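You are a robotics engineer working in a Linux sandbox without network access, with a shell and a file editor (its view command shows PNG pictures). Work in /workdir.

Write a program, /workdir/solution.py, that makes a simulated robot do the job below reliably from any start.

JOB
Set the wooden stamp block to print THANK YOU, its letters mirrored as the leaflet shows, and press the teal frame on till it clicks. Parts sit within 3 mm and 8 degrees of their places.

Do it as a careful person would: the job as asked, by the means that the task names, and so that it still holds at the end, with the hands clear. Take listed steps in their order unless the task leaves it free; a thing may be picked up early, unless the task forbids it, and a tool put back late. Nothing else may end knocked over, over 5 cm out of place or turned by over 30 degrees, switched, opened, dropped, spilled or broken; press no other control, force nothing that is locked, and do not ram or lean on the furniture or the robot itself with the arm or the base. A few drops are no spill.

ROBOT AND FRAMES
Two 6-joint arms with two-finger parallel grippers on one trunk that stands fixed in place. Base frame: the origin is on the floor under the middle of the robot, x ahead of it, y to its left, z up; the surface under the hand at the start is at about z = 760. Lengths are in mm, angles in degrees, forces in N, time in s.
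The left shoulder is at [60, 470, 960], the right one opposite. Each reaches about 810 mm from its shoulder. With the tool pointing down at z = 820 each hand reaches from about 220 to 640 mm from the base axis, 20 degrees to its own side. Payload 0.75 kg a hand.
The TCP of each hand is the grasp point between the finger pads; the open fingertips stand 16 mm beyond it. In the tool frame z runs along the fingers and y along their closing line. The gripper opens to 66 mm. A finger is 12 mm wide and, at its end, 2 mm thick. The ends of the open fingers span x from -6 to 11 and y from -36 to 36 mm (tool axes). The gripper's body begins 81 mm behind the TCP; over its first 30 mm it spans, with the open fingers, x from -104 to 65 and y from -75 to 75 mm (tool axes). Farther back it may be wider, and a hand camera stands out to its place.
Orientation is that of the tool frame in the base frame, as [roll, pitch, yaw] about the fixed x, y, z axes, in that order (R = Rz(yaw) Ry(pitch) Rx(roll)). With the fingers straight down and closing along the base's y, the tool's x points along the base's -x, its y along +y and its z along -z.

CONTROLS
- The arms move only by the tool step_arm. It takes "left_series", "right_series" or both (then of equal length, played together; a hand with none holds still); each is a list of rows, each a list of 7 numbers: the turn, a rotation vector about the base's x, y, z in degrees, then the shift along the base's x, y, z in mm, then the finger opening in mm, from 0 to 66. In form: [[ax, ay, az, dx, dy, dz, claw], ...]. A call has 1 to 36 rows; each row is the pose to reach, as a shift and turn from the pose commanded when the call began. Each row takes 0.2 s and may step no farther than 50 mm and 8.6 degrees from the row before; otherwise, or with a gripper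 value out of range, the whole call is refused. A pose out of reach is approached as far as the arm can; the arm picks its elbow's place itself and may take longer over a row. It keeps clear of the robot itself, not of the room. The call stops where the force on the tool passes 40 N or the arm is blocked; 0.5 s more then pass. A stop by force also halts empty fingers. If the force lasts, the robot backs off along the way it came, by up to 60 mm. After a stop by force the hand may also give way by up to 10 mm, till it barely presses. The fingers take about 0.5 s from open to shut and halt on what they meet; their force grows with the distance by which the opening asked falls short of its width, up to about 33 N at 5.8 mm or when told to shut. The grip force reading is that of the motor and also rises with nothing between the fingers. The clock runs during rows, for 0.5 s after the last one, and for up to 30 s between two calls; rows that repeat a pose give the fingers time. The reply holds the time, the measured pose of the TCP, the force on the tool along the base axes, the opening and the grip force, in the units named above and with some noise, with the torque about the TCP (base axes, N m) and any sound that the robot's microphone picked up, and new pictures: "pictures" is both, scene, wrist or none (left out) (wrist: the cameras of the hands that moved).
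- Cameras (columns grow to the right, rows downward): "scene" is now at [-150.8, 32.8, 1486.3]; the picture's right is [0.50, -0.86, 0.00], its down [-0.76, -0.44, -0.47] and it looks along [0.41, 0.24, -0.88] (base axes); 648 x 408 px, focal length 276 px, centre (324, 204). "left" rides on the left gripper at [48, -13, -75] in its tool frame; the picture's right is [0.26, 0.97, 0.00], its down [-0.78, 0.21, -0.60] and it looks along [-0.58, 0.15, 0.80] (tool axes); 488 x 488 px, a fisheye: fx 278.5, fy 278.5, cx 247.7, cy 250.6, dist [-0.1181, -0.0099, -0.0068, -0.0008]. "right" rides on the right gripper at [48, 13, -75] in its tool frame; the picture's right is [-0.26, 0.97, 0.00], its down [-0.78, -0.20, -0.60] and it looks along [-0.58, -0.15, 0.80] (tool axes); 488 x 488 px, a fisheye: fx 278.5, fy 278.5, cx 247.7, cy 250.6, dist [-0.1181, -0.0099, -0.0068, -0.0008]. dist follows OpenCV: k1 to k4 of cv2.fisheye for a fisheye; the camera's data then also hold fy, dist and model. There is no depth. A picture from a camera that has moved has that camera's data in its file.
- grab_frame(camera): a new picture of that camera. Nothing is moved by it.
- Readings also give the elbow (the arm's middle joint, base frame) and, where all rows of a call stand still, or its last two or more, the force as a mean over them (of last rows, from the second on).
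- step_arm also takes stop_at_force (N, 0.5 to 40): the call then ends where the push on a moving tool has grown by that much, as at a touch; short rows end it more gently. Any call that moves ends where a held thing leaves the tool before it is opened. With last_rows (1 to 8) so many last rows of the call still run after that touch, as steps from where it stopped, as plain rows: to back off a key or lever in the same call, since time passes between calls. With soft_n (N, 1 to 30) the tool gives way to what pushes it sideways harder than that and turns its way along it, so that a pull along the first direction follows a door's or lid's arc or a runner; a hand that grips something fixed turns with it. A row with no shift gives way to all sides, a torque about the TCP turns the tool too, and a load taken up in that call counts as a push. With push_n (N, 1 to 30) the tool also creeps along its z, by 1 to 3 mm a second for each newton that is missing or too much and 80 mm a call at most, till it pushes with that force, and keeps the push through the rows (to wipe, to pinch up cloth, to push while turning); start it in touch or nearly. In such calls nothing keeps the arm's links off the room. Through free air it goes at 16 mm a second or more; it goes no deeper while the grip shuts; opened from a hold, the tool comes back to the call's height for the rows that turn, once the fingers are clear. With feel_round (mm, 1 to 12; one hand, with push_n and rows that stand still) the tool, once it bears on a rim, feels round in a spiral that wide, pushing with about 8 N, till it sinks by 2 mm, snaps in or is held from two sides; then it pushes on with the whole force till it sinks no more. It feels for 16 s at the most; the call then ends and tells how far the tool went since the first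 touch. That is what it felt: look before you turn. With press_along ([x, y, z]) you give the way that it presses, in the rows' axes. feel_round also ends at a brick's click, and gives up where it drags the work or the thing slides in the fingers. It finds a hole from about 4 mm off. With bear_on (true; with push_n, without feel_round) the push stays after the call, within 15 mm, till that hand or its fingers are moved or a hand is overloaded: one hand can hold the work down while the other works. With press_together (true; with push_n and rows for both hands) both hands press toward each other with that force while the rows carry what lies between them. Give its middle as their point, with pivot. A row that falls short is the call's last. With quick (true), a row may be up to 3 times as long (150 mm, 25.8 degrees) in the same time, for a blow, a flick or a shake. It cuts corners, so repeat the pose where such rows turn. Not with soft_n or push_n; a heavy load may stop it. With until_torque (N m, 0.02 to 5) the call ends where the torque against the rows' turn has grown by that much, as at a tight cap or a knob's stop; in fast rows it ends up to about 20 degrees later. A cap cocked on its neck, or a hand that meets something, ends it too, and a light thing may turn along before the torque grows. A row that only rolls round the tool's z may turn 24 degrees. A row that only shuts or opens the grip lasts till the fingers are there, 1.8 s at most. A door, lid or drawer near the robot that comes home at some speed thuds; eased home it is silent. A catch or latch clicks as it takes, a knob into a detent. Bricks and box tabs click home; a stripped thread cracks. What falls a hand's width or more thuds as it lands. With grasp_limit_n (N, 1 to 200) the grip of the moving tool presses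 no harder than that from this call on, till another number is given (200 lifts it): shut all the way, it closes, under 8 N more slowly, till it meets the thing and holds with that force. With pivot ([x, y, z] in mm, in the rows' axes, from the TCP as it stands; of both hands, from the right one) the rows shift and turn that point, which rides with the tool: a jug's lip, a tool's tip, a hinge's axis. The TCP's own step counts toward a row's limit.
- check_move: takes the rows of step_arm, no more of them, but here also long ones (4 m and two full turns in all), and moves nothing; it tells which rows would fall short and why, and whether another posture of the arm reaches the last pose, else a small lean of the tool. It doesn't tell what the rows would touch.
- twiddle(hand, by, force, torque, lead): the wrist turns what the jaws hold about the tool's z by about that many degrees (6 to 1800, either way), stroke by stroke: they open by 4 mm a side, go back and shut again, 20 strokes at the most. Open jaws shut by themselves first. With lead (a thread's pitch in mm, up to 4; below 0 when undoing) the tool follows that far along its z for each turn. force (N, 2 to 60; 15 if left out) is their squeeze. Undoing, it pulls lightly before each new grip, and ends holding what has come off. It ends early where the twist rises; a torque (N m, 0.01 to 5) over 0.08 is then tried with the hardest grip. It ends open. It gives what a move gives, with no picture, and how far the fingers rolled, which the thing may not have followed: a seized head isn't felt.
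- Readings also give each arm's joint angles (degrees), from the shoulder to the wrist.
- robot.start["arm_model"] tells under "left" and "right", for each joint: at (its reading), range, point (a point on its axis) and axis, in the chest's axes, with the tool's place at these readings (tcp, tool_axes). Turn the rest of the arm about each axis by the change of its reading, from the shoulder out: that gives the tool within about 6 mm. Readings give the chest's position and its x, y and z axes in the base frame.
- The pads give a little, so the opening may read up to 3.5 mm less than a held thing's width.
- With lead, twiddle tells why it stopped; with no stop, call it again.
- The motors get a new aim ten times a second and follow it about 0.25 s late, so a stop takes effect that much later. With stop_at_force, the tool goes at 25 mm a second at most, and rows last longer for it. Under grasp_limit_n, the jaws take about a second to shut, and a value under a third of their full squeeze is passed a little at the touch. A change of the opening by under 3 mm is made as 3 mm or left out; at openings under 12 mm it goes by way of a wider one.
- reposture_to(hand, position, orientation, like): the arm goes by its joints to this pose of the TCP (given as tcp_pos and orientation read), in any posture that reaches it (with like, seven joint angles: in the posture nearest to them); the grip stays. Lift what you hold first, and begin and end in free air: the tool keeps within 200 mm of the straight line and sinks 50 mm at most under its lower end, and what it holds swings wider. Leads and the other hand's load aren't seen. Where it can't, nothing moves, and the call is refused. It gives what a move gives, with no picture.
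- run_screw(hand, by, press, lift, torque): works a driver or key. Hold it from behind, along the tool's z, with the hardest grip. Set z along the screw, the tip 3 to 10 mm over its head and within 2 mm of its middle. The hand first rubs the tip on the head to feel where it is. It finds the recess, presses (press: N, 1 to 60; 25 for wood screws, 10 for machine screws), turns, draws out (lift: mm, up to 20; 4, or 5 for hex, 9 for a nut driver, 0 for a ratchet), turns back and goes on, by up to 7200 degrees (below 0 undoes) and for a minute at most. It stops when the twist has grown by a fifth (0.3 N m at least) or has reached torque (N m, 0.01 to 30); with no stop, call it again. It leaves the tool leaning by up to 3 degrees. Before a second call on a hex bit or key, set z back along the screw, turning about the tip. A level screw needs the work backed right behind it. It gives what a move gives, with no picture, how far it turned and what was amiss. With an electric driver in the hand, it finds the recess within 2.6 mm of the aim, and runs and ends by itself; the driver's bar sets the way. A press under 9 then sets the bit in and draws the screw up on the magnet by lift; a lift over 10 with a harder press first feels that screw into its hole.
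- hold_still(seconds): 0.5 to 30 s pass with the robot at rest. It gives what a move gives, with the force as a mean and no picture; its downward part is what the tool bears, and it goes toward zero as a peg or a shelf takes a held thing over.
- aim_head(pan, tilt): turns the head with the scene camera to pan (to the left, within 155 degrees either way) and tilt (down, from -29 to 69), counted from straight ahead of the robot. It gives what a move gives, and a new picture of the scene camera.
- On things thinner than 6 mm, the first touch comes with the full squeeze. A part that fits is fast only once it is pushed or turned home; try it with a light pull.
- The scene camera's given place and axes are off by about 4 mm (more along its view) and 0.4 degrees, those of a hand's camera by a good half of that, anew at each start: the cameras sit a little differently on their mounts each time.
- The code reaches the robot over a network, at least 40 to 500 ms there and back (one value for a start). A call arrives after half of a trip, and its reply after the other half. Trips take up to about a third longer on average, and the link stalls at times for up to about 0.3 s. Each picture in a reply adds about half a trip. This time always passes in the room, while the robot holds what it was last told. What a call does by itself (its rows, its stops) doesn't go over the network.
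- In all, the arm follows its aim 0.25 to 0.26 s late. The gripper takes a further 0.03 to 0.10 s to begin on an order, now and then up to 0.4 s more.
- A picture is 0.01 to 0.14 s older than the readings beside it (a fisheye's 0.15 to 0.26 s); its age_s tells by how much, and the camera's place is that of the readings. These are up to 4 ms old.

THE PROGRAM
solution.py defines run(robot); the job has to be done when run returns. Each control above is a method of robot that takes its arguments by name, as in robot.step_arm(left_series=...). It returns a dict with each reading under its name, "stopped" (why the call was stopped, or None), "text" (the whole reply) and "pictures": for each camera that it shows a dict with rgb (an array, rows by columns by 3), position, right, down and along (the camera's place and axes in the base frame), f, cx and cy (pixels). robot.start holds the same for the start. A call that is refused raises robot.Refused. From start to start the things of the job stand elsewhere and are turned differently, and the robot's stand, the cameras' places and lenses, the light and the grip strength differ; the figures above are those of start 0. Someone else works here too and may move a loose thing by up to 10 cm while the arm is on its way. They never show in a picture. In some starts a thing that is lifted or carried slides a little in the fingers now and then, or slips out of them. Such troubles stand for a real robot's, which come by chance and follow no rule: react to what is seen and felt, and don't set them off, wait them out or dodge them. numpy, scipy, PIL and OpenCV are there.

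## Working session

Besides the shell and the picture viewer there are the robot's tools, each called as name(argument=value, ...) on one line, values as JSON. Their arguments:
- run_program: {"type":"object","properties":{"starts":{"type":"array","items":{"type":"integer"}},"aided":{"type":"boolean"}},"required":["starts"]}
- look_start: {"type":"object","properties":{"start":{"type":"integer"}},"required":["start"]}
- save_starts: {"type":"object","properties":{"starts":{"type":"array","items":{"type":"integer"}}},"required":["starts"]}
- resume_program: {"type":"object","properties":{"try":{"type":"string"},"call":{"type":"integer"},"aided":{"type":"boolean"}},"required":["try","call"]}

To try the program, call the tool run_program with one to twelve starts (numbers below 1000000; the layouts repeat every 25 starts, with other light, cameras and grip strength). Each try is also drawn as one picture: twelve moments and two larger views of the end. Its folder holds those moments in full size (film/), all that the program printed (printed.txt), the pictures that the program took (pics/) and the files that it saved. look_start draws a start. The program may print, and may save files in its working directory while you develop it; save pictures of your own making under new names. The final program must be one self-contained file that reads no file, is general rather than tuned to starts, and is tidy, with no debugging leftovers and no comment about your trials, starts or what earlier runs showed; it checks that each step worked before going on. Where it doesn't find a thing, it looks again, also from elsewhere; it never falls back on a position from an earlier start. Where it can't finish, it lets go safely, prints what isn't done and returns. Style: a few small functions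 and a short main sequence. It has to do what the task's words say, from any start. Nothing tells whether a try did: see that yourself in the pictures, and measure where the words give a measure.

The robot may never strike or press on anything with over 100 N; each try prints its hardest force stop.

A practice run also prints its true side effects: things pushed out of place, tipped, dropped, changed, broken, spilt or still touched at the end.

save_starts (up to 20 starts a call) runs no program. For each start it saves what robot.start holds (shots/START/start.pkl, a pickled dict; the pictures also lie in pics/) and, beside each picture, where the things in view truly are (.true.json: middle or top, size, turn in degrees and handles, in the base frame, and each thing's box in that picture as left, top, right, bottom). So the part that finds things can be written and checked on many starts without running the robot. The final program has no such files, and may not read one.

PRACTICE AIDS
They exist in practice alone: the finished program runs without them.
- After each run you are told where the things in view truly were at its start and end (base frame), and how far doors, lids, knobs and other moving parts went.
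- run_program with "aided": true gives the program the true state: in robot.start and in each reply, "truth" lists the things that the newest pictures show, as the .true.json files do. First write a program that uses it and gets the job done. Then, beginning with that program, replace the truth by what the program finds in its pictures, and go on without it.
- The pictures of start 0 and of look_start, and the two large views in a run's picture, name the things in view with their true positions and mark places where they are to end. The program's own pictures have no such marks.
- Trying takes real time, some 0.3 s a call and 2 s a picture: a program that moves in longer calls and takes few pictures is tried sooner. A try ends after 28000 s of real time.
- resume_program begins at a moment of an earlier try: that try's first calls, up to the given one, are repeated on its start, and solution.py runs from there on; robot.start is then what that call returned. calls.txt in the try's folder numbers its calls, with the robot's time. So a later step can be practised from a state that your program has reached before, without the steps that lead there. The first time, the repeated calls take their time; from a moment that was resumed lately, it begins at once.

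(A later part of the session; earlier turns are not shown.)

run_program(starts=[108,109,110,111,112,113,114,116])

```text
start 108: the program ran to its end; ended at 704 s after 432 calls; force stops 0; side effects: none; picture: runs/026_start108/film.png
truly, at the start (base frame, mm): wooden stamp block middle [399.0, 169.0, 772.0], turned 145.0 degrees; letter a block middle [470.0, 22.0, 776.0], turned -90.0 degrees; letter h block middle [470.0, -26.0, 776.0], turned -90.0 degrees; letter k block middle [470.0, -74.0, 776.0], turned -90.0 degrees; letter n block middle [470.0, -122.0, 776.0], turned -90.0 degrees; letter o block middle [420.0, 22.0, 776.0], turned -90.0 degrees; letter t block middle [420.0, -26.0, 776.0], turned -90.0 degrees; letter u block middle [420.0, -74.0, 776.0], turned -90.0 degrees; letter y block middle [420.0, -122.0, 776.0], turned -90.0 degrees; teal keeper frame middle [471.0, 415.0, 773.0], turned -55.0 degrees; green type tray middle [445.0, -50.0, 765.0], turned -90.0 degrees; scalloped lunch box front wall middle [363.0, -452.0, 913.0], turned to 71.9 degrees (shut 0.0, open 90.0); scalloped lunch box right front flap middle [272.0, -487.0, 899.0], turned to 82.6 degrees (shut 0.0, open 90.0); scalloped lunch box left front flap middle [456.0, -479.0, 900.0], turned to 82.5 degrees (shut 0.0, open 90.0); scalloped lunch box middle [365.0, -503.0, 820.0], turned -178.0 degrees
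truly, at the end (base frame, mm): wooden stamp block middle [395.0, 172.0, 772.0], turned 146.0 degrees; letter a block middle [409.0, 193.0, 790.0], turned -34.0 degrees; letter h block middle [427.0, 181.0, 790.0], turned -34.0 degrees; letter k block middle [375.0, 216.0, 790.0], turned -34.0 degrees; letter n block middle [392.0, 204.0, 790.0], turned -34.0 degrees; letter o block middle [380.0, 150.0, 790.0], turned -34.0 degrees; letter t block middle [444.0, 169.0, 790.0], turned -34.0 degrees; letter u block middle [363.0, 162.0, 790.0], turned -34.0 degrees; letter y block middle [398.0, 138.0, 790.0], turned -34.0 degrees; teal keeper frame middle [395.0, 172.0, 788.0], turned -34.0 degrees; scalloped lunch box front wall middle [363.0, -452.0, 913.0], turned to 71.9 degrees (shut 0.0, open 90.0); scalloped lunch box right front flap middle [272.0, -487.0, 899.0], turned to 82.6 degrees (shut 0.0, open 90.0); scalloped lunch box left front flap middle [456.0, -479.0, 900.0], turned to 82.5 degrees (shut 0.0, open 90.0); scalloped lunch box middle [365.0, -503.0, 820.0], turned -178.0 degrees; scalloped lunch box right wall middle [265.0, -529.0, 845.0], turned to 69.4 degrees (shut 0.0, open 90.0); scalloped lunch box left wall middle [468.0, -521.0, 845.0], turned to 69.0 degrees (shut 0.0, open 90.0)
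truly, parts that move: scalloped lunch box front wall turns from 0 (shut) to 90 (open) degrees: 71.9 at the start, 71.9 to 71.9 on the way, 71.9 at the end; scalloped lunch box right front flap turns from 0 (shut) to 90 (open) degrees: 82.6 at the start, 82.6 to 82.6 on the way, 82.6 at the end; scalloped lunch box left front flap turns from 0 (shut) to 90 (open) degrees: 82.5 at the start, 82.5 to 82.5 on the way, 82.5 at the end; scalloped lunch box right wall turns from 0 (shut) to 90 (open) degrees: 69.4 at the start, 69.4 to 69.4 on the way, 69.4 at the end; scalloped lunch box left wall turns from 0 (shut) to 90 (open) degrees: 69 at the start, 69 to 69 on the way, 69 at the end
The frame has clicked home.
cpu 13

start 109: the program ran to its end; ended at 797 s after 431 calls; force stops 0; side effects: none; picture: runs/026_start109/film.png
truly, at the start (base frame, mm): wooden stamp block middle [475.0, 196.0, 772.0], turned -139.0 degrees; letter a block middle [473.0, 19.0, 776.0], turned -97.0 degrees; letter h block middle [468.0, -28.0, 776.0], turned -97.0 degrees; letter k block middle [462.0, -76.0, 776.0], turned -97.0 degrees; letter n block middle [457.0, -124.0, 776.0], turned -97.0 degrees; letter o block middle [423.0, 25.0, 776.0], turned -97.0 degrees; letter t block middle [418.0, -23.0, 776.0], turned -97.0 degrees; letter u block middle [412.0, -70.0, 776.0], turned -97.0 degrees; letter y block middle [407.0, -118.0, 776.0], turned -97.0 degrees; teal keeper frame middle [382.0, 397.0, 770.0], turned 97.0 degrees; green type tray middle [440.0, -49.0, 765.0], turned -97.0 degrees; scalloped lunch box front wall middle [363.0, -452.0, 913.0], turned to 71.9 degrees (shut 0.0, open 90.0); scalloped lunch box right front flap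 middle [272.0, -487.0, 899.0], turned to 82.6 degrees (shut 0.0, open 90.0); scalloped lunch box left front flap middle [456.0, -479.0, 900.0], turned to 82.5 degrees (shut 0.0, open 90.0); scalloped lunch box middle [365.0, -503.0, 820.0], turned -178.0 degrees
truly, at the end (base frame, mm): wooden stamp block middle [475.0, 196.0, 772.0], turned -140.0 degrees; letter a block middle [459.0, 216.0, 790.0], turned 41.0 degrees; letter k block middle [427.0, 189.0, 790.0], turned 41.0 degrees; letter n block middle [443.0, 203.0, 790.0], turned 40.0 degrees; letter o block middle [492.0, 177.0, 790.0], turned 41.0 degrees; letter t block middle [490.0, 243.0, 790.0], turned 40.0 degrees; letter u block middle [476.0, 163.0, 790.0], turned 41.0 degrees; letter y block middle [508.0, 190.0, 790.0], turned 41.0 degrees; teal keeper frame middle [475.0, 196.0, 788.0], turned -140.0 degrees; scalloped lunch box front wall middle [363.0, -452.0, 913.0], turned to 71.9 degrees (shut 0.0, open 90.0); scalloped lunch box right front flap middle [272.0, -487.0, 899.0], turned to 82.6 degrees (shut 0.0, open 90.0); scalloped lunch box middle [365.0, -503.0, 820.0], turned -178.0 degrees; scalloped lunch box right wall middle [265.0, -529.0, 845.0], turned to 69.4 degrees (shut 0.0, open 90.0); scalloped lunch box left wall middle [468.0, -521.0, 845.0], turned to 69.0 degrees (shut 0.0, open 90.0); green type tray middle [440.0, -49.0, 765.0], turned -97.0 degrees; rubber stamp middle [605.0, -395.0, 799.0], turned -82.0 degrees
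truly, parts that move: scalloped lunch box front wall turns from 0 (shut) to 90 (open) degrees: 71.9 at the start, 71.9 to 71.9 on the way, 71.9 at the end; scalloped lunch box right front flap turns from 0 (shut) to 90 (open) degrees: 82.6 at the start, 82.6 to 82.6 on the way, 82.6 at the end; scalloped lunch box left front flap turns from 0 (shut) to 90 (open) degrees: 82.5 at the start, 82.5 to 82.5 on the way, 82.5 at the end; scalloped lunch box right wall turns from 0 (shut) to 90 (open) degrees: 69.4 at the start, 69.4 to 69.4 on the way, 69.4 at the end; scalloped lunch box left wall turns from 0 (shut) to 90 (open) degrees: 69 at the start, 69 to 69 on the way, 69 at the end
Mishap: H was not where it had been.
Mishap: a place is out of the left arm's reach.
Mishap: Y was not where it had been.
The frame has clicked home.
cpu 13

start 110: the program ran to its end; ended at 900 s after 419 calls; force stops 0; side effects: none; picture: runs/026_start110/film.png
truly, at the start (base frame, mm): wooden stamp block middle [442.0, 142.0, 772.0], turned 21.0 degrees; letter a block middle [470.0, 22.0, 776.0], turned -90.0 degrees; letter h block middle [470.0, -26.0, 776.0], turned -90.0 degrees; letter k block middle [470.0, -74.0, 776.0], turned -90.0 degrees; letter n block middle [470.0, -122.0, 776.0], turned -90.0 degrees; letter o block middle [420.0, 22.0, 776.0], turned -90.0 degrees; letter t block middle [420.0, -26.0, 776.0], turned -90.0 degrees; letter u block middle [420.0, -74.0, 776.0], turned -90.0 degrees; letter y block middle [420.0, -122.0, 776.0], turned -90.0 degrees; teal keeper frame middle [383.0, 368.0, 770.0], turned -120.0 degrees; green type tray middle [445.0, -50.0, 765.0], turned -90.0 degrees; scalloped lunch box front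 wall middle [363.0, -452.0, 913.0], turned to 71.9 degrees (shut 0.0, open 90.0); scalloped lunch box right front flap middle [272.0, -487.0, 899.0], turned to 82.6 degrees (shut 0.0, open 90.0); scalloped lunch box left front flap middle [457.0, -479.0, 900.0], turned to 82.5 degrees (shut 0.0, open 90.0); scalloped lunch box middle [365.0, -503.0, 820.0], turned -178.0 degrees; scalloped lunch box right wall middle [265.0, -529.0, 845.0], turned to 69.4 degrees (shut 0.0, open 90.0)
truly, at the end (base frame, mm): wooden stamp block middle [448.0, 134.0, 772.0], turned 20.0 degrees; letter a block middle [439.0, 159.0, 790.0], turned 20.0 degrees; letter k block middle [399.0, 144.0, 790.0], turned 20.0 degrees; letter n block middle [419.0, 151.0, 790.0], turned 20.0 degrees; letter o block middle [457.0, 110.0, 790.0], turned 20.0 degrees; letter t block middle [478.0, 173.0, 790.0], turned 20.0 degrees; letter u block middle [437.0, 103.0, 790.0], turned 20.0 degrees; letter y block middle [476.0, 117.0, 790.0], turned 20.0 degrees; teal keeper frame middle [448.0, 134.0, 788.0], turned 20.0 degrees; scalloped lunch box front wall middle [363.0, -452.0, 913.0], turned to 71.9 degrees (shut 0.0, open 90.0); scalloped lunch box right front flap middle [272.0, -487.0, 899.0], turned to 82.6 degrees (shut 0.0, open 90.0); scalloped lunch box middle [365.0, -503.0, 820.0], turned -178.0 degrees; scalloped lunch box right wall middle [265.0, -529.0, 845.0], turned to 69.4 degrees (shut 0.0, open 90.0); scalloped lunch box left wall middle [468.0, -521.0, 845.0], turned to 69.0 degrees (shut 0.0, open 90.0); green type tray middle [445.0, -50.0, 765.0], turned -90.0 degrees; rubber stamp middle [605.0, -395.0, 799.0], turned -82.0 degrees
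truly, parts that move: scalloped lunch box front wall turns from 0 (shut) to 90 (open) degrees: 71.9 at the start, 71.9 to 71.9 on the way, 71.9 at the end; scalloped lunch box right front flap turns from 0 (shut) to 90 (open) degrees: 82.6 at the start, 82.6 to 82.6 on the way, 82.6 at the end; scalloped lunch box left front flap turns from 0 (shut) to 90 (open) degrees: 82.5 at the start, 82.5 to 82.5 on the way, 82.5 at the end; scalloped lunch box right wall turns from 0 (shut) to 90 (open) degrees: 69.4 at the start, 69.4 to 69.4 on the way, 69.4 at the end; scalloped lunch box left wall turns from 0 (shut) to 90 (open) degrees: 69 at the start, 69 to 69 on the way, 69 at the end
Mishap: a place is out of the left arm's reach.
The frame has clicked home.
cpu 12

start 111: the program ran to its end; ended at 616 s after 369 calls; force stops 0; side effects: none; picture: runs/026_start111/film.png
truly, at the start (base frame, mm): wooden stamp block middle [490.0, 150.0, 772.0], turned 138.0 degrees; letter a block middle [470.0, 19.0, 776.0], turned -91.0 degrees; letter h block middle [469.0, -29.0, 776.0], turned -91.0 degrees; letter k block middle [469.0, -77.0, 776.0], turned -91.0 degrees; letter n block middle [468.0, -125.0, 776.0], turned -91.0 degrees; letter o block middle [420.0, 20.0, 776.0], turned -91.0 degrees; letter t block middle [419.0, -28.0, 776.0], turned -91.0 degrees; letter u block middle [419.0, -76.0, 776.0], turned -91.0 degrees; letter y block middle [418.0, -124.0, 776.0], turned -91.0 degrees; teal keeper frame middle [486.0, 404.0, 773.0], turned -164.0 degrees; green type tray middle [444.0, -53.0, 765.0], turned -91.0 degrees; scalloped lunch box front wall middle [363.0, -452.0, 913.0], turned to 71.9 degrees (shut 0.0,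 open 90.0); scalloped lunch box right front flap middle [272.0, -487.0, 899.0], turned to 82.6 degrees (shut 0.0, open 90.0); scalloped lunch box left front flap middle [456.0, -479.0, 900.0], turned to 82.5 degrees (shut 0.0, open 90.0); scalloped lunch box middle [365.0, -503.0, 820.0], turned -178.0 degrees; rubber stamp middle [605.0, -395.0, 799.0], turned -82.0 degrees
truly, at the end (base frame, mm): wooden stamp block middle [494.0, 145.0, 772.0], turned 139.0 degrees; letter a block middle [511.0, 164.0, 790.0], turned -41.0 degrees; letter k block middle [480.0, 192.0, 790.0], turned -41.0 degrees; letter n block middle [495.0, 178.0, 790.0], turned -41.0 degrees; letter o block middle [477.0, 125.0, 790.0], turned -41.0 degrees; letter t block middle [542.0, 136.0, 790.0], turned -42.0 degrees; letter u block middle [461.0, 139.0, 790.0], turned -41.0 degrees; teal keeper frame middle [494.0, 145.0, 788.0], turned 139.0 degrees; scalloped lunch box front wall middle [363.0, -452.0, 913.0], turned to 71.9 degrees (shut 0.0, open 90.0); scalloped lunch box right front flap middle [272.0, -487.0, 899.0], turned to 82.6 degrees (shut 0.0, open 90.0); scalloped lunch box left front flap middle [456.0, -479.0, 900.0], turned to 82.5 degrees (shut 0.0, open 90.0); scalloped lunch box middle [365.0, -503.0, 820.0], turned -178.0 degrees; scalloped lunch box right wall middle [265.0, -529.0, 845.0], turned to 69.4 degrees (shut 0.0, open 90.0); scalloped lunch box left wall middle [468.0, -521.0, 845.0], turned to 69.0 degrees (shut 0.0, open 90.0); green type tray middle [444.0, -53.0, 765.0], turned -91.0 degrees; rubber stamp middle [605.0, -395.0, 799.0], turned -82.0 degrees
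truly, parts that move: scalloped lunch box front wall turns from 0 (shut) to 90 (open) degrees: 71.9 at the start, 71.9 to 71.9 on the way, 71.9 at the end; scalloped lunch box right front flap turns from 0 (shut) to 90 (open) degrees: 82.6 at the start, 82.6 to 82.6 on the way, 82.6 at the end; scalloped lunch box left front flap turns from 0 (shut) to 90 (open) degrees: 82.5 at the start, 82.5 to 82.5 on the way, 82.5 at the end; scalloped lunch box right wall turns from 0 (shut) to 90 (open) degrees: 69.4 at the start, 69.4 to 69.4 on the way, 69.4 at the end; scalloped lunch box left wall turns from 0 (shut) to 90 (open) degrees: 69 at the start, 69 to 69 on the way, 69 at the end
The frame has clicked home.
cpu 12

start 112: the program ran to its end; ended at 960 s after 550 calls; force stops 0; side effects: none; picture: runs/026_start112/film.png
truly, at the start (base frame, mm): wooden stamp block middle [460.0, 148.0, 772.0], turned -160.0 degrees; letter a block middle [470.0, 22.0, 776.0], turned -90.0 degrees; letter h block middle [470.0, -26.0, 776.0], turned -90.0 degrees; letter k block middle [470.0, -74.0, 776.0], turned -90.0 degrees; letter n block middle [470.0, -122.0, 776.0], turned -90.0 degrees; letter o block middle [420.0, 22.0, 776.0], turned -90.0 degrees; letter t block middle [420.0, -26.0, 776.0], turned -90.0 degrees; letter u block middle [420.0, -74.0, 776.0], turned -90.0 degrees; letter y block middle [420.0, -122.0, 776.0], turned -90.0 degrees; teal keeper frame middle [434.0, 436.0, 772.0], turned -21.0 degrees; green type tray middle [445.0, -50.0, 765.0], turned -90.0 degrees; scalloped lunch box front wall middle [363.0, -452.0, 913.0], turned to 71.9 degrees (shut 0.0, open 90.0); scalloped lunch box right front flap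 middle [272.0, -487.0, 899.0], turned to 82.6 degrees (shut 0.0, open 90.0)
truly, at the end (base frame, mm): wooden stamp block middle [458.0, 139.0, 772.0], turned -172.0 degrees; letter a block middle [454.0, 165.0, 790.0], turned 7.0 degrees; letter k block middle [413.0, 160.0, 790.0], turned 7.0 degrees; letter n block middle [433.0, 162.0, 790.0], turned 7.0 degrees; letter o block middle [462.0, 113.0, 790.0], turned 8.0 degrees; letter t block middle [496.0, 171.0, 790.0], turned 8.0 degrees; letter u block middle [441.0, 111.0, 790.0], turned 8.0 degrees; letter y block middle [482.0, 116.0, 790.0], turned 7.0 degrees; teal keeper frame middle [458.0, 139.0, 788.0], turned 8.0 degrees; scalloped lunch box front wall middle [363.0, -452.0, 913.0], turned to 71.9 degrees (shut 0.0, open 90.0); scalloped lunch box right front flap middle [272.0, -487.0, 899.0], turned to 82.6 degrees (shut 0.0, open 90.0); scalloped lunch box middle [365.0, -503.0, 820.0], turned -178.0 degrees; scalloped lunch box right wall middle [265.0, -529.0, 845.0], turned to 69.4 degrees (shut 0.0, open 90.0); green type tray middle [445.0, -50.0, 765.0], turned -90.0 degrees; rubber stamp middle [605.0, -395.0, 799.0], turned -82.0 degrees; ink pad middle [620.0, -515.0, 768.0], turned -86.0 degrees
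truly, parts that move: scalloped lunch box front wall turns from 0 (shut) to 90 (open) degrees: 71.9 at the start, 71.9 to 71.9 on the way, 71.9 at the end; scalloped lunch box right front flap turns from 0 (shut) to 90 (open) degrees: 82.6 at the start, 82.6 to 82.6 on the way, 82.6 at the end; scalloped lunch box right wall turns from 0 (shut) to 90 (open) degrees: 69.4 at the start, 69.4 to 69.4 on the way, 69.4 at the end; scalloped lunch box left wall turns from 0 (shut) to 90 (open) degrees: 69 at the start, 69 to 69 on the way, 69 at the end; scalloped lunch box left front flap turns from 0 (shut) to 90 (open) degrees: 82.5 at the start, 82.5 to 82.5 on the way, 82.5 at the end
Mishap: N does not sit in its pocket.
Mishap: the left arm was stopped: stopped in row 6 (left hand): the held thing left the tool; the commanded pose is now the measured one.
The frame has clicked home.
cpu 17

start 113: the program ran to its end; ended at 760 s after 428 calls; force stops 0; side effects: none; picture: runs/026_start113/film.png
truly, at the start (base frame, mm): wooden stamp block middle [461.0, 176.0, 772.0], turned -151.0 degrees; letter a block middle [469.0, 30.0, 776.0], turned -89.0 degrees; letter h block middle [470.0, -18.0, 776.0], turned -89.0 degrees; letter k block middle [471.0, -66.0, 776.0], turned -89.0 degrees; letter n block middle [473.0, -114.0, 776.0], turned -89.0 degrees; letter o block middle [419.0, 28.0, 776.0], turned -89.0 degrees; letter t block middle [420.0, -20.0, 776.0], turned -89.0 degrees; letter u block middle [421.0, -68.0, 776.0], turned -89.0 degrees; letter y block middle [423.0, -116.0, 776.0], turned -89.0 degrees; teal keeper frame middle [465.0, 360.0, 773.0], turned 18.0 degrees; green type tray middle [446.0, -43.0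, 765.0], turned -89.0 degrees; scalloped lunch box front wall middle [363.0, -452.0, 913.0], turned to 71.9 degrees (shut 0.0, open 90.0); scalloped lunch box right front flap middle [272.0, -487.0, 899.0], turned to 82.6 degrees (shut 0.0, open 90.0); scalloped lunch box middle [365.0, -503.0, 820.0], turned -178.0 degrees
truly, at the end (base frame, mm): wooden stamp block middle [456.0, 176.0, 772.0], turned -152.0 degrees; letter a block middle [444.0, 199.0, 790.0], turned 27.0 degrees; letter k block middle [407.0, 179.0, 790.0], turned 28.0 degrees; letter n block middle [426.0, 189.0, 790.0], turned 28.0 degrees; letter o block middle [469.0, 153.0, 790.0], turned 28.0 degrees; letter t block middle [481.0, 218.0, 790.0], turned 28.0 degrees; letter u block middle [450.0, 143.0, 790.0], turned 28.0 degrees; letter y block middle [487.0, 163.0, 790.0], turned 28.0 degrees; teal keeper frame middle [456.0, 176.0, 788.0], turned 28.0 degrees; scalloped lunch box front wall middle [363.0, -452.0, 913.0], turned to 71.9 degrees (shut 0.0, open 90.0); scalloped lunch box right front flap middle [272.0, -487.0, 899.0], turned to 82.6 degrees (shut 0.0, open 90.0); scalloped lunch box middle [365.0, -503.0, 820.0], turned -178.0 degrees; scalloped lunch box right wall middle [265.0, -529.0, 845.0], turned to 69.4 degrees (shut 0.0, open 90.0); green type tray middle [446.0, -43.0, 765.0], turned -89.0 degrees; rubber stamp middle [605.0, -395.0, 799.0], turned -82.0 degrees; ink pad middle [620.0, -515.0, 768.0], turned -86.0 degrees
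truly, parts that move: scalloped lunch box front wall turns from 0 (shut) to 90 (open) degrees: 71.9 at the start, 71.9 to 71.9 on the way, 71.9 at the end; scalloped lunch box right front flap turns from 0 (shut) to 90 (open) degrees: 82.6 at the start, 82.6 to 82.6 on the way, 82.6 at the end; scalloped lunch box right wall turns from 0 (shut) to 90 (open) degrees: 69.4 at the start, 69.4 to 69.4 on the way, 69.4 at the end; scalloped lunch box left wall turns from 0 (shut) to 90 (open) degrees: 69 at the start, 69 to 69 on the way, 69 at the end; scalloped lunch box left front flap turns from 0 (shut) to 90 (open) degrees: 82.5 at the start, 82.5 to 82.5 on the way, 82.5 at the end
Mishap: a place is out of the left arm's reach.
The frame has clicked home.
cpu 13

start 114: the program ran to its end; ended at 805 s after 436 calls; force stops 0; side effects: none; picture: runs/026_start114/film.png
truly, at the start (base frame, mm): wooden stamp block middle [430.0, 100.0, 772.0], turned 28.0 degrees; letter a block middle [470.0, -28.0, 776.0], turned -90.0 degrees; letter h block middle [470.0, -76.0, 776.0], turned -90.0 degrees; letter k block middle [470.0, -124.0, 776.0], turned -90.0 degrees; letter n block middle [470.0, -172.0, 776.0], turned -90.0 degrees; letter o block middle [420.0, -28.0, 776.0], turned -90.0 degrees; letter t block middle [420.0, -76.0, 776.0], turned -90.0 degrees; letter u block middle [420.0, -124.0, 776.0], turned -90.0 degrees; letter y block middle [420.0, -172.0, 776.0], turned -90.0 degrees; teal keeper frame middle [369.0, 310.0, 770.0], turned 74.0 degrees; scalloped lunch box front wall middle [363.0, -502.0, 913.0], turned to 71.9 degrees (shut 0.0, open 90.0); green type tray middle [445.0, -100.0, 765.0], turned -90.0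 degrees; scalloped lunch box left front flap middle [456.0, -529.0, 900.0], turned to 82.5 degrees (shut 0.0, open 90.0); scalloped lunch box right front flap middle [272.0, -537.0, 899.0], turned to 82.6 degrees (shut 0.0, open 90.0); scalloped lunch box middle [365.0, -553.0, 820.0], turned -178.0 degrees; scalloped lunch box left wall middle [468.0, -571.0, 845.0], turned to 69.0 degrees (shut 0.0, open 90.0)
truly, at the end (base frame, mm): wooden stamp block middle [429.0, 101.0, 772.0], turned 28.0 degrees; letter a block middle [417.0, 124.0, 790.0], turned 28.0 degrees; letter h block middle [435.0, 134.0, 790.0], turned 28.0 degrees; letter k block middle [380.0, 104.0, 790.0], turned 28.0 degrees; letter n block middle [398.0, 114.0, 790.0], turned 28.0 degrees; letter o block middle [441.0, 78.0, 790.0], turned 28.0 degrees; letter t block middle [454.0, 143.0, 790.0], turned 28.0 degrees; letter u block middle [422.0, 68.0, 790.0], turned 28.0 degrees; letter y block middle [459.0, 88.0, 790.0], turned 28.0 degrees; teal keeper frame middle [429.0, 101.0, 788.0], turned -152.0 degrees; scalloped lunch box front wall middle [363.0, -502.0, 913.0], turned to 71.9 degrees (shut 0.0, open 90.0); scalloped lunch box right front flap middle [272.0, -537.0, 899.0], turned to 82.6 degrees (shut 0.0, open 90.0); green type tray middle [445.0, -100.0, 765.0], turned -90.0 degrees; scalloped lunch box left front flap middle [456.0, -529.0, 900.0], turned to 82.5 degrees (shut 0.0, open 90.0); scalloped lunch box middle [365.0, -553.0, 820.0], turned -178.0 degrees; scalloped lunch box right wall middle [265.0, -579.0, 845.0], turned to 69.4 degrees (shut 0.0, open 90.0)
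truly, parts that move: scalloped lunch box front wall turns from 0 (shut) to 90 (open) degrees: 71.9 at the start, 71.9 to 71.9 on the way, 71.9 at the end; scalloped lunch box left front flap turns from 0 (shut) to 90 (open) degrees: 82.5 at the start, 82.5 to 82.5 on the way, 82.5 at the end; scalloped lunch box right front flap turns from 0 (shut) to 90 (open) degrees: 82.6 at the start, 82.6 to 82.6 on the way, 82.6 at the end; scalloped lunch box left wall turns from 0 (shut) to 90 (open) degrees: 69 at the start, 69 to 69 on the way, 69 at the end; scalloped lunch box right wall turns from 0 (shut) to 90 (open) degrees: 69.4 at the start, 69.4 to 69.4 on the way, 69.4 at the end
The frame has clicked home.
cpu 12

start 116: the program ran to its end; ended at 768 s after 425 calls; force stops 0; side effects: none; picture: runs/026_start116/film.png
truly, at the start (base frame, mm): wooden stamp block middle [418.0, 141.0, 772.0], turned -174.0 degrees; letter a block middle [470.0, 22.0, 776.0], turned -90.0 degrees; letter h block middle [470.0, -26.0, 776.0], turned -90.0 degrees; letter k block middle [470.0, -74.0, 776.0], turned -90.0 degrees; letter n block middle [470.0, -122.0, 776.0], turned -90.0 degrees; letter o block middle [420.0, 22.0, 776.0], turned -90.0 degrees; letter t block middle [420.0, -26.0, 776.0], turned -90.0 degrees; letter u block middle [420.0, -74.0, 776.0], turned -90.0 degrees; letter y block middle [420.0, -122.0, 776.0], turned -90.0 degrees; teal keeper frame middle [398.0, 286.0, 770.0], turned -51.0 degrees; green type tray middle [445.0, -50.0, 765.0], turned -90.0 degrees; scalloped lunch box front wall middle [363.0, -452.0, 913.0], turned to 71.9 degrees (shut 0.0, open 90.0); scalloped lunch box right front flap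 middle [272.0, -487.0, 899.0], turned to 82.6 degrees (shut 0.0, open 90.0); scalloped lunch box left front flap middle [457.0, -479.0, 900.0], turned to 82.5 degrees (shut 0.0, open 90.0); scalloped lunch box middle [365.0, -503.0, 820.0], turned -178.0 degrees; scalloped lunch box right wall middle [265.0, -529.0, 845.0], turned to 69.4 degrees (shut 0.0, open 90.0)
truly, at the end (base frame, mm): wooden stamp block middle [419.0, 141.0, 772.0], turned -174.0 degrees; letter a block middle [417.0, 166.0, 790.0], turned 6.0 degrees; letter k block middle [375.0, 162.0, 790.0], turned 6.0 degrees; letter n block middle [396.0, 164.0, 790.0], turned 6.0 degrees; letter o block middle [422.0, 115.0, 790.0], turned 6.0 degrees; letter t block middle [459.0, 171.0, 790.0], turned 6.0 degrees; letter u block middle [401.0, 113.0, 790.0], turned 6.0 degrees; teal keeper frame middle [419.0, 141.0, 788.0], turned 6.0 degrees; scalloped lunch box front wall middle [363.0, -452.0, 913.0], turned to 71.9 degrees (shut 0.0, open 90.0); scalloped lunch box right front flap middle [272.0, -487.0, 899.0], turned to 82.6 degrees (shut 0.0, open 90.0); scalloped lunch box middle [365.0, -503.0, 820.0], turned -178.0 degrees; scalloped lunch box right wall middle [265.0, -529.0, 845.0], turned to 69.4 degrees (shut 0.0, open 90.0); scalloped lunch box left wall middle [468.0, -521.0, 845.0], turned to 69.0 degrees (shut 0.0, open 90.0); green type tray middle [445.0, -50.0, 765.0], turned -90.0 degrees; rubber stamp middle [605.0, -395.0, 799.0], turned -82.0 degrees; scalloped lunch box back wall middle [369.0, -604.0, 770.0], turned to 57.3 degrees (shut 0.0, open 90.0)
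truly, parts that move: scalloped lunch box front wall turns from 0 (shut) to 90 (open) degrees: 71.9 at the start, 71.9 to 71.9 on the way, 71.9 at the end; scalloped lunch box right front flap turns from 0 (shut) to 90 (open) degrees: 82.6 at the start, 82.6 to 82.6 on the way, 82.6 at the end; scalloped lunch box left front flap turns from 0 (shut) to 90 (open) degrees: 82.5 at the start, 82.5 to 82.5 on the way, 82.5 at the end; scalloped lunch box right wall turns from 0 (shut) to 90 (open) degrees: 69.4 at the start, 69.4 to 69.4 on the way, 69.4 at the end; scalloped lunch box left wall turns from 0 (shut) to 90 (open) degrees: 69 at the start, 69 to 69 on the way, 69 at the end; scalloped lunch box back wall turns from 0 (shut) to 90 (open) degrees: 57.3 at the start, 57.3 to 57.3 on the way, 57.3 at the end
Mishap: N was not where it had been.
The frame has clicked home.
cpu 13
```

```bash
cd /workdir; ls; ls src dev; wc -l src/*; cat dev/build.sh; cat src/a_head.py src/b_geom.py
```

```text
__pycache__
dev
pics
runs
shots
solution.py
src
start0
dev:
base.py
base2.py
build.sh
bundle.py
calls.py
e1.py
e2.py
e3.py
e4.py
e5.py
fr.py
framefit.py
glyphfit.py
kin.py
lib.py
log.py
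pics.py
resume.py
show.py
tools.py
v0.py
x1.py
x2.py
x3.py
x4.py

src:
a_head.py
b_geom.py
c_model.py
d_fit.py
e_hand.py
f_find.py
g_job.py
   15 src/a_head.py
   50 src/b_geom.py
  104 src/c_model.py
  110 src/d_fit.py
  178 src/e_hand.py
   83 src/f_find.py
  511 src/g_job.py
 1051 total
#!/bin/bash
cd /workdir; cat src/[a-z]_*.py dev/log.py "$@" > solution.py; python3 -m py_compile solution.py
"""Set THANK YOU, mirrored, in the stamp block and press the keeper frame on.

Lengths are in mm and angles in degrees; poses are 4 x 4 matrices. The hand
cameras measure each part against its place, as the arms' readings are only
good for short steps.
"""
import copy
import math
from itertools import product

import cv2
import numpy as np
from scipy.ndimage import gaussian_filter1d
from scipy.spatial.transform import Rotation


# ---------------------------------------------------------------- poses

inv = np.linalg.inv
norm = np.linalg.norm
UP = np.array([0.0, 0.0, 1.0])


def pose(shift=(0, 0, 0), turn=(0, 0, 0)):
    """A pose from a shift and a rotation vector."""
    T = np.eye(4)
    T[:3, :3] = Rotation.from_rotvec(np.array(turn, float), degrees=True).as_matrix()
    T[:3, 3] = shift
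    return T


def flat(x, y, z, yaw=0.0):
    return pose((x, y, z), (0, 0, yaw))


def pose_of_axes(origin, axes):
    u, _, v = np.linalg.svd(np.column_stack(axes))
    T = pose(origin)
    T[:3, :3] = u @ v
    return T


def turn_of(T):
    return Rotation.from_matrix(T[:3, :3]).as_rotvec(degrees=True)


def yaw_of(T):
    return math.degrees(math.atan2(T[1, 0] - T[0, 1], T[0, 0] + T[1, 1]))


def tilt_of(T):
    return math.degrees(math.acos(np.clip(T[2, 2], -1, 1)))


def wrap(angle, period=360):
    return (angle + period / 2) % period - period / 2


def put(T, points):
    return np.asarray(points, float) @ T[:3, :3].T + T[:3, 3]


def unit(v):
    return v / (norm(v, axis=-1, keepdims=True) + 1e-9)
```

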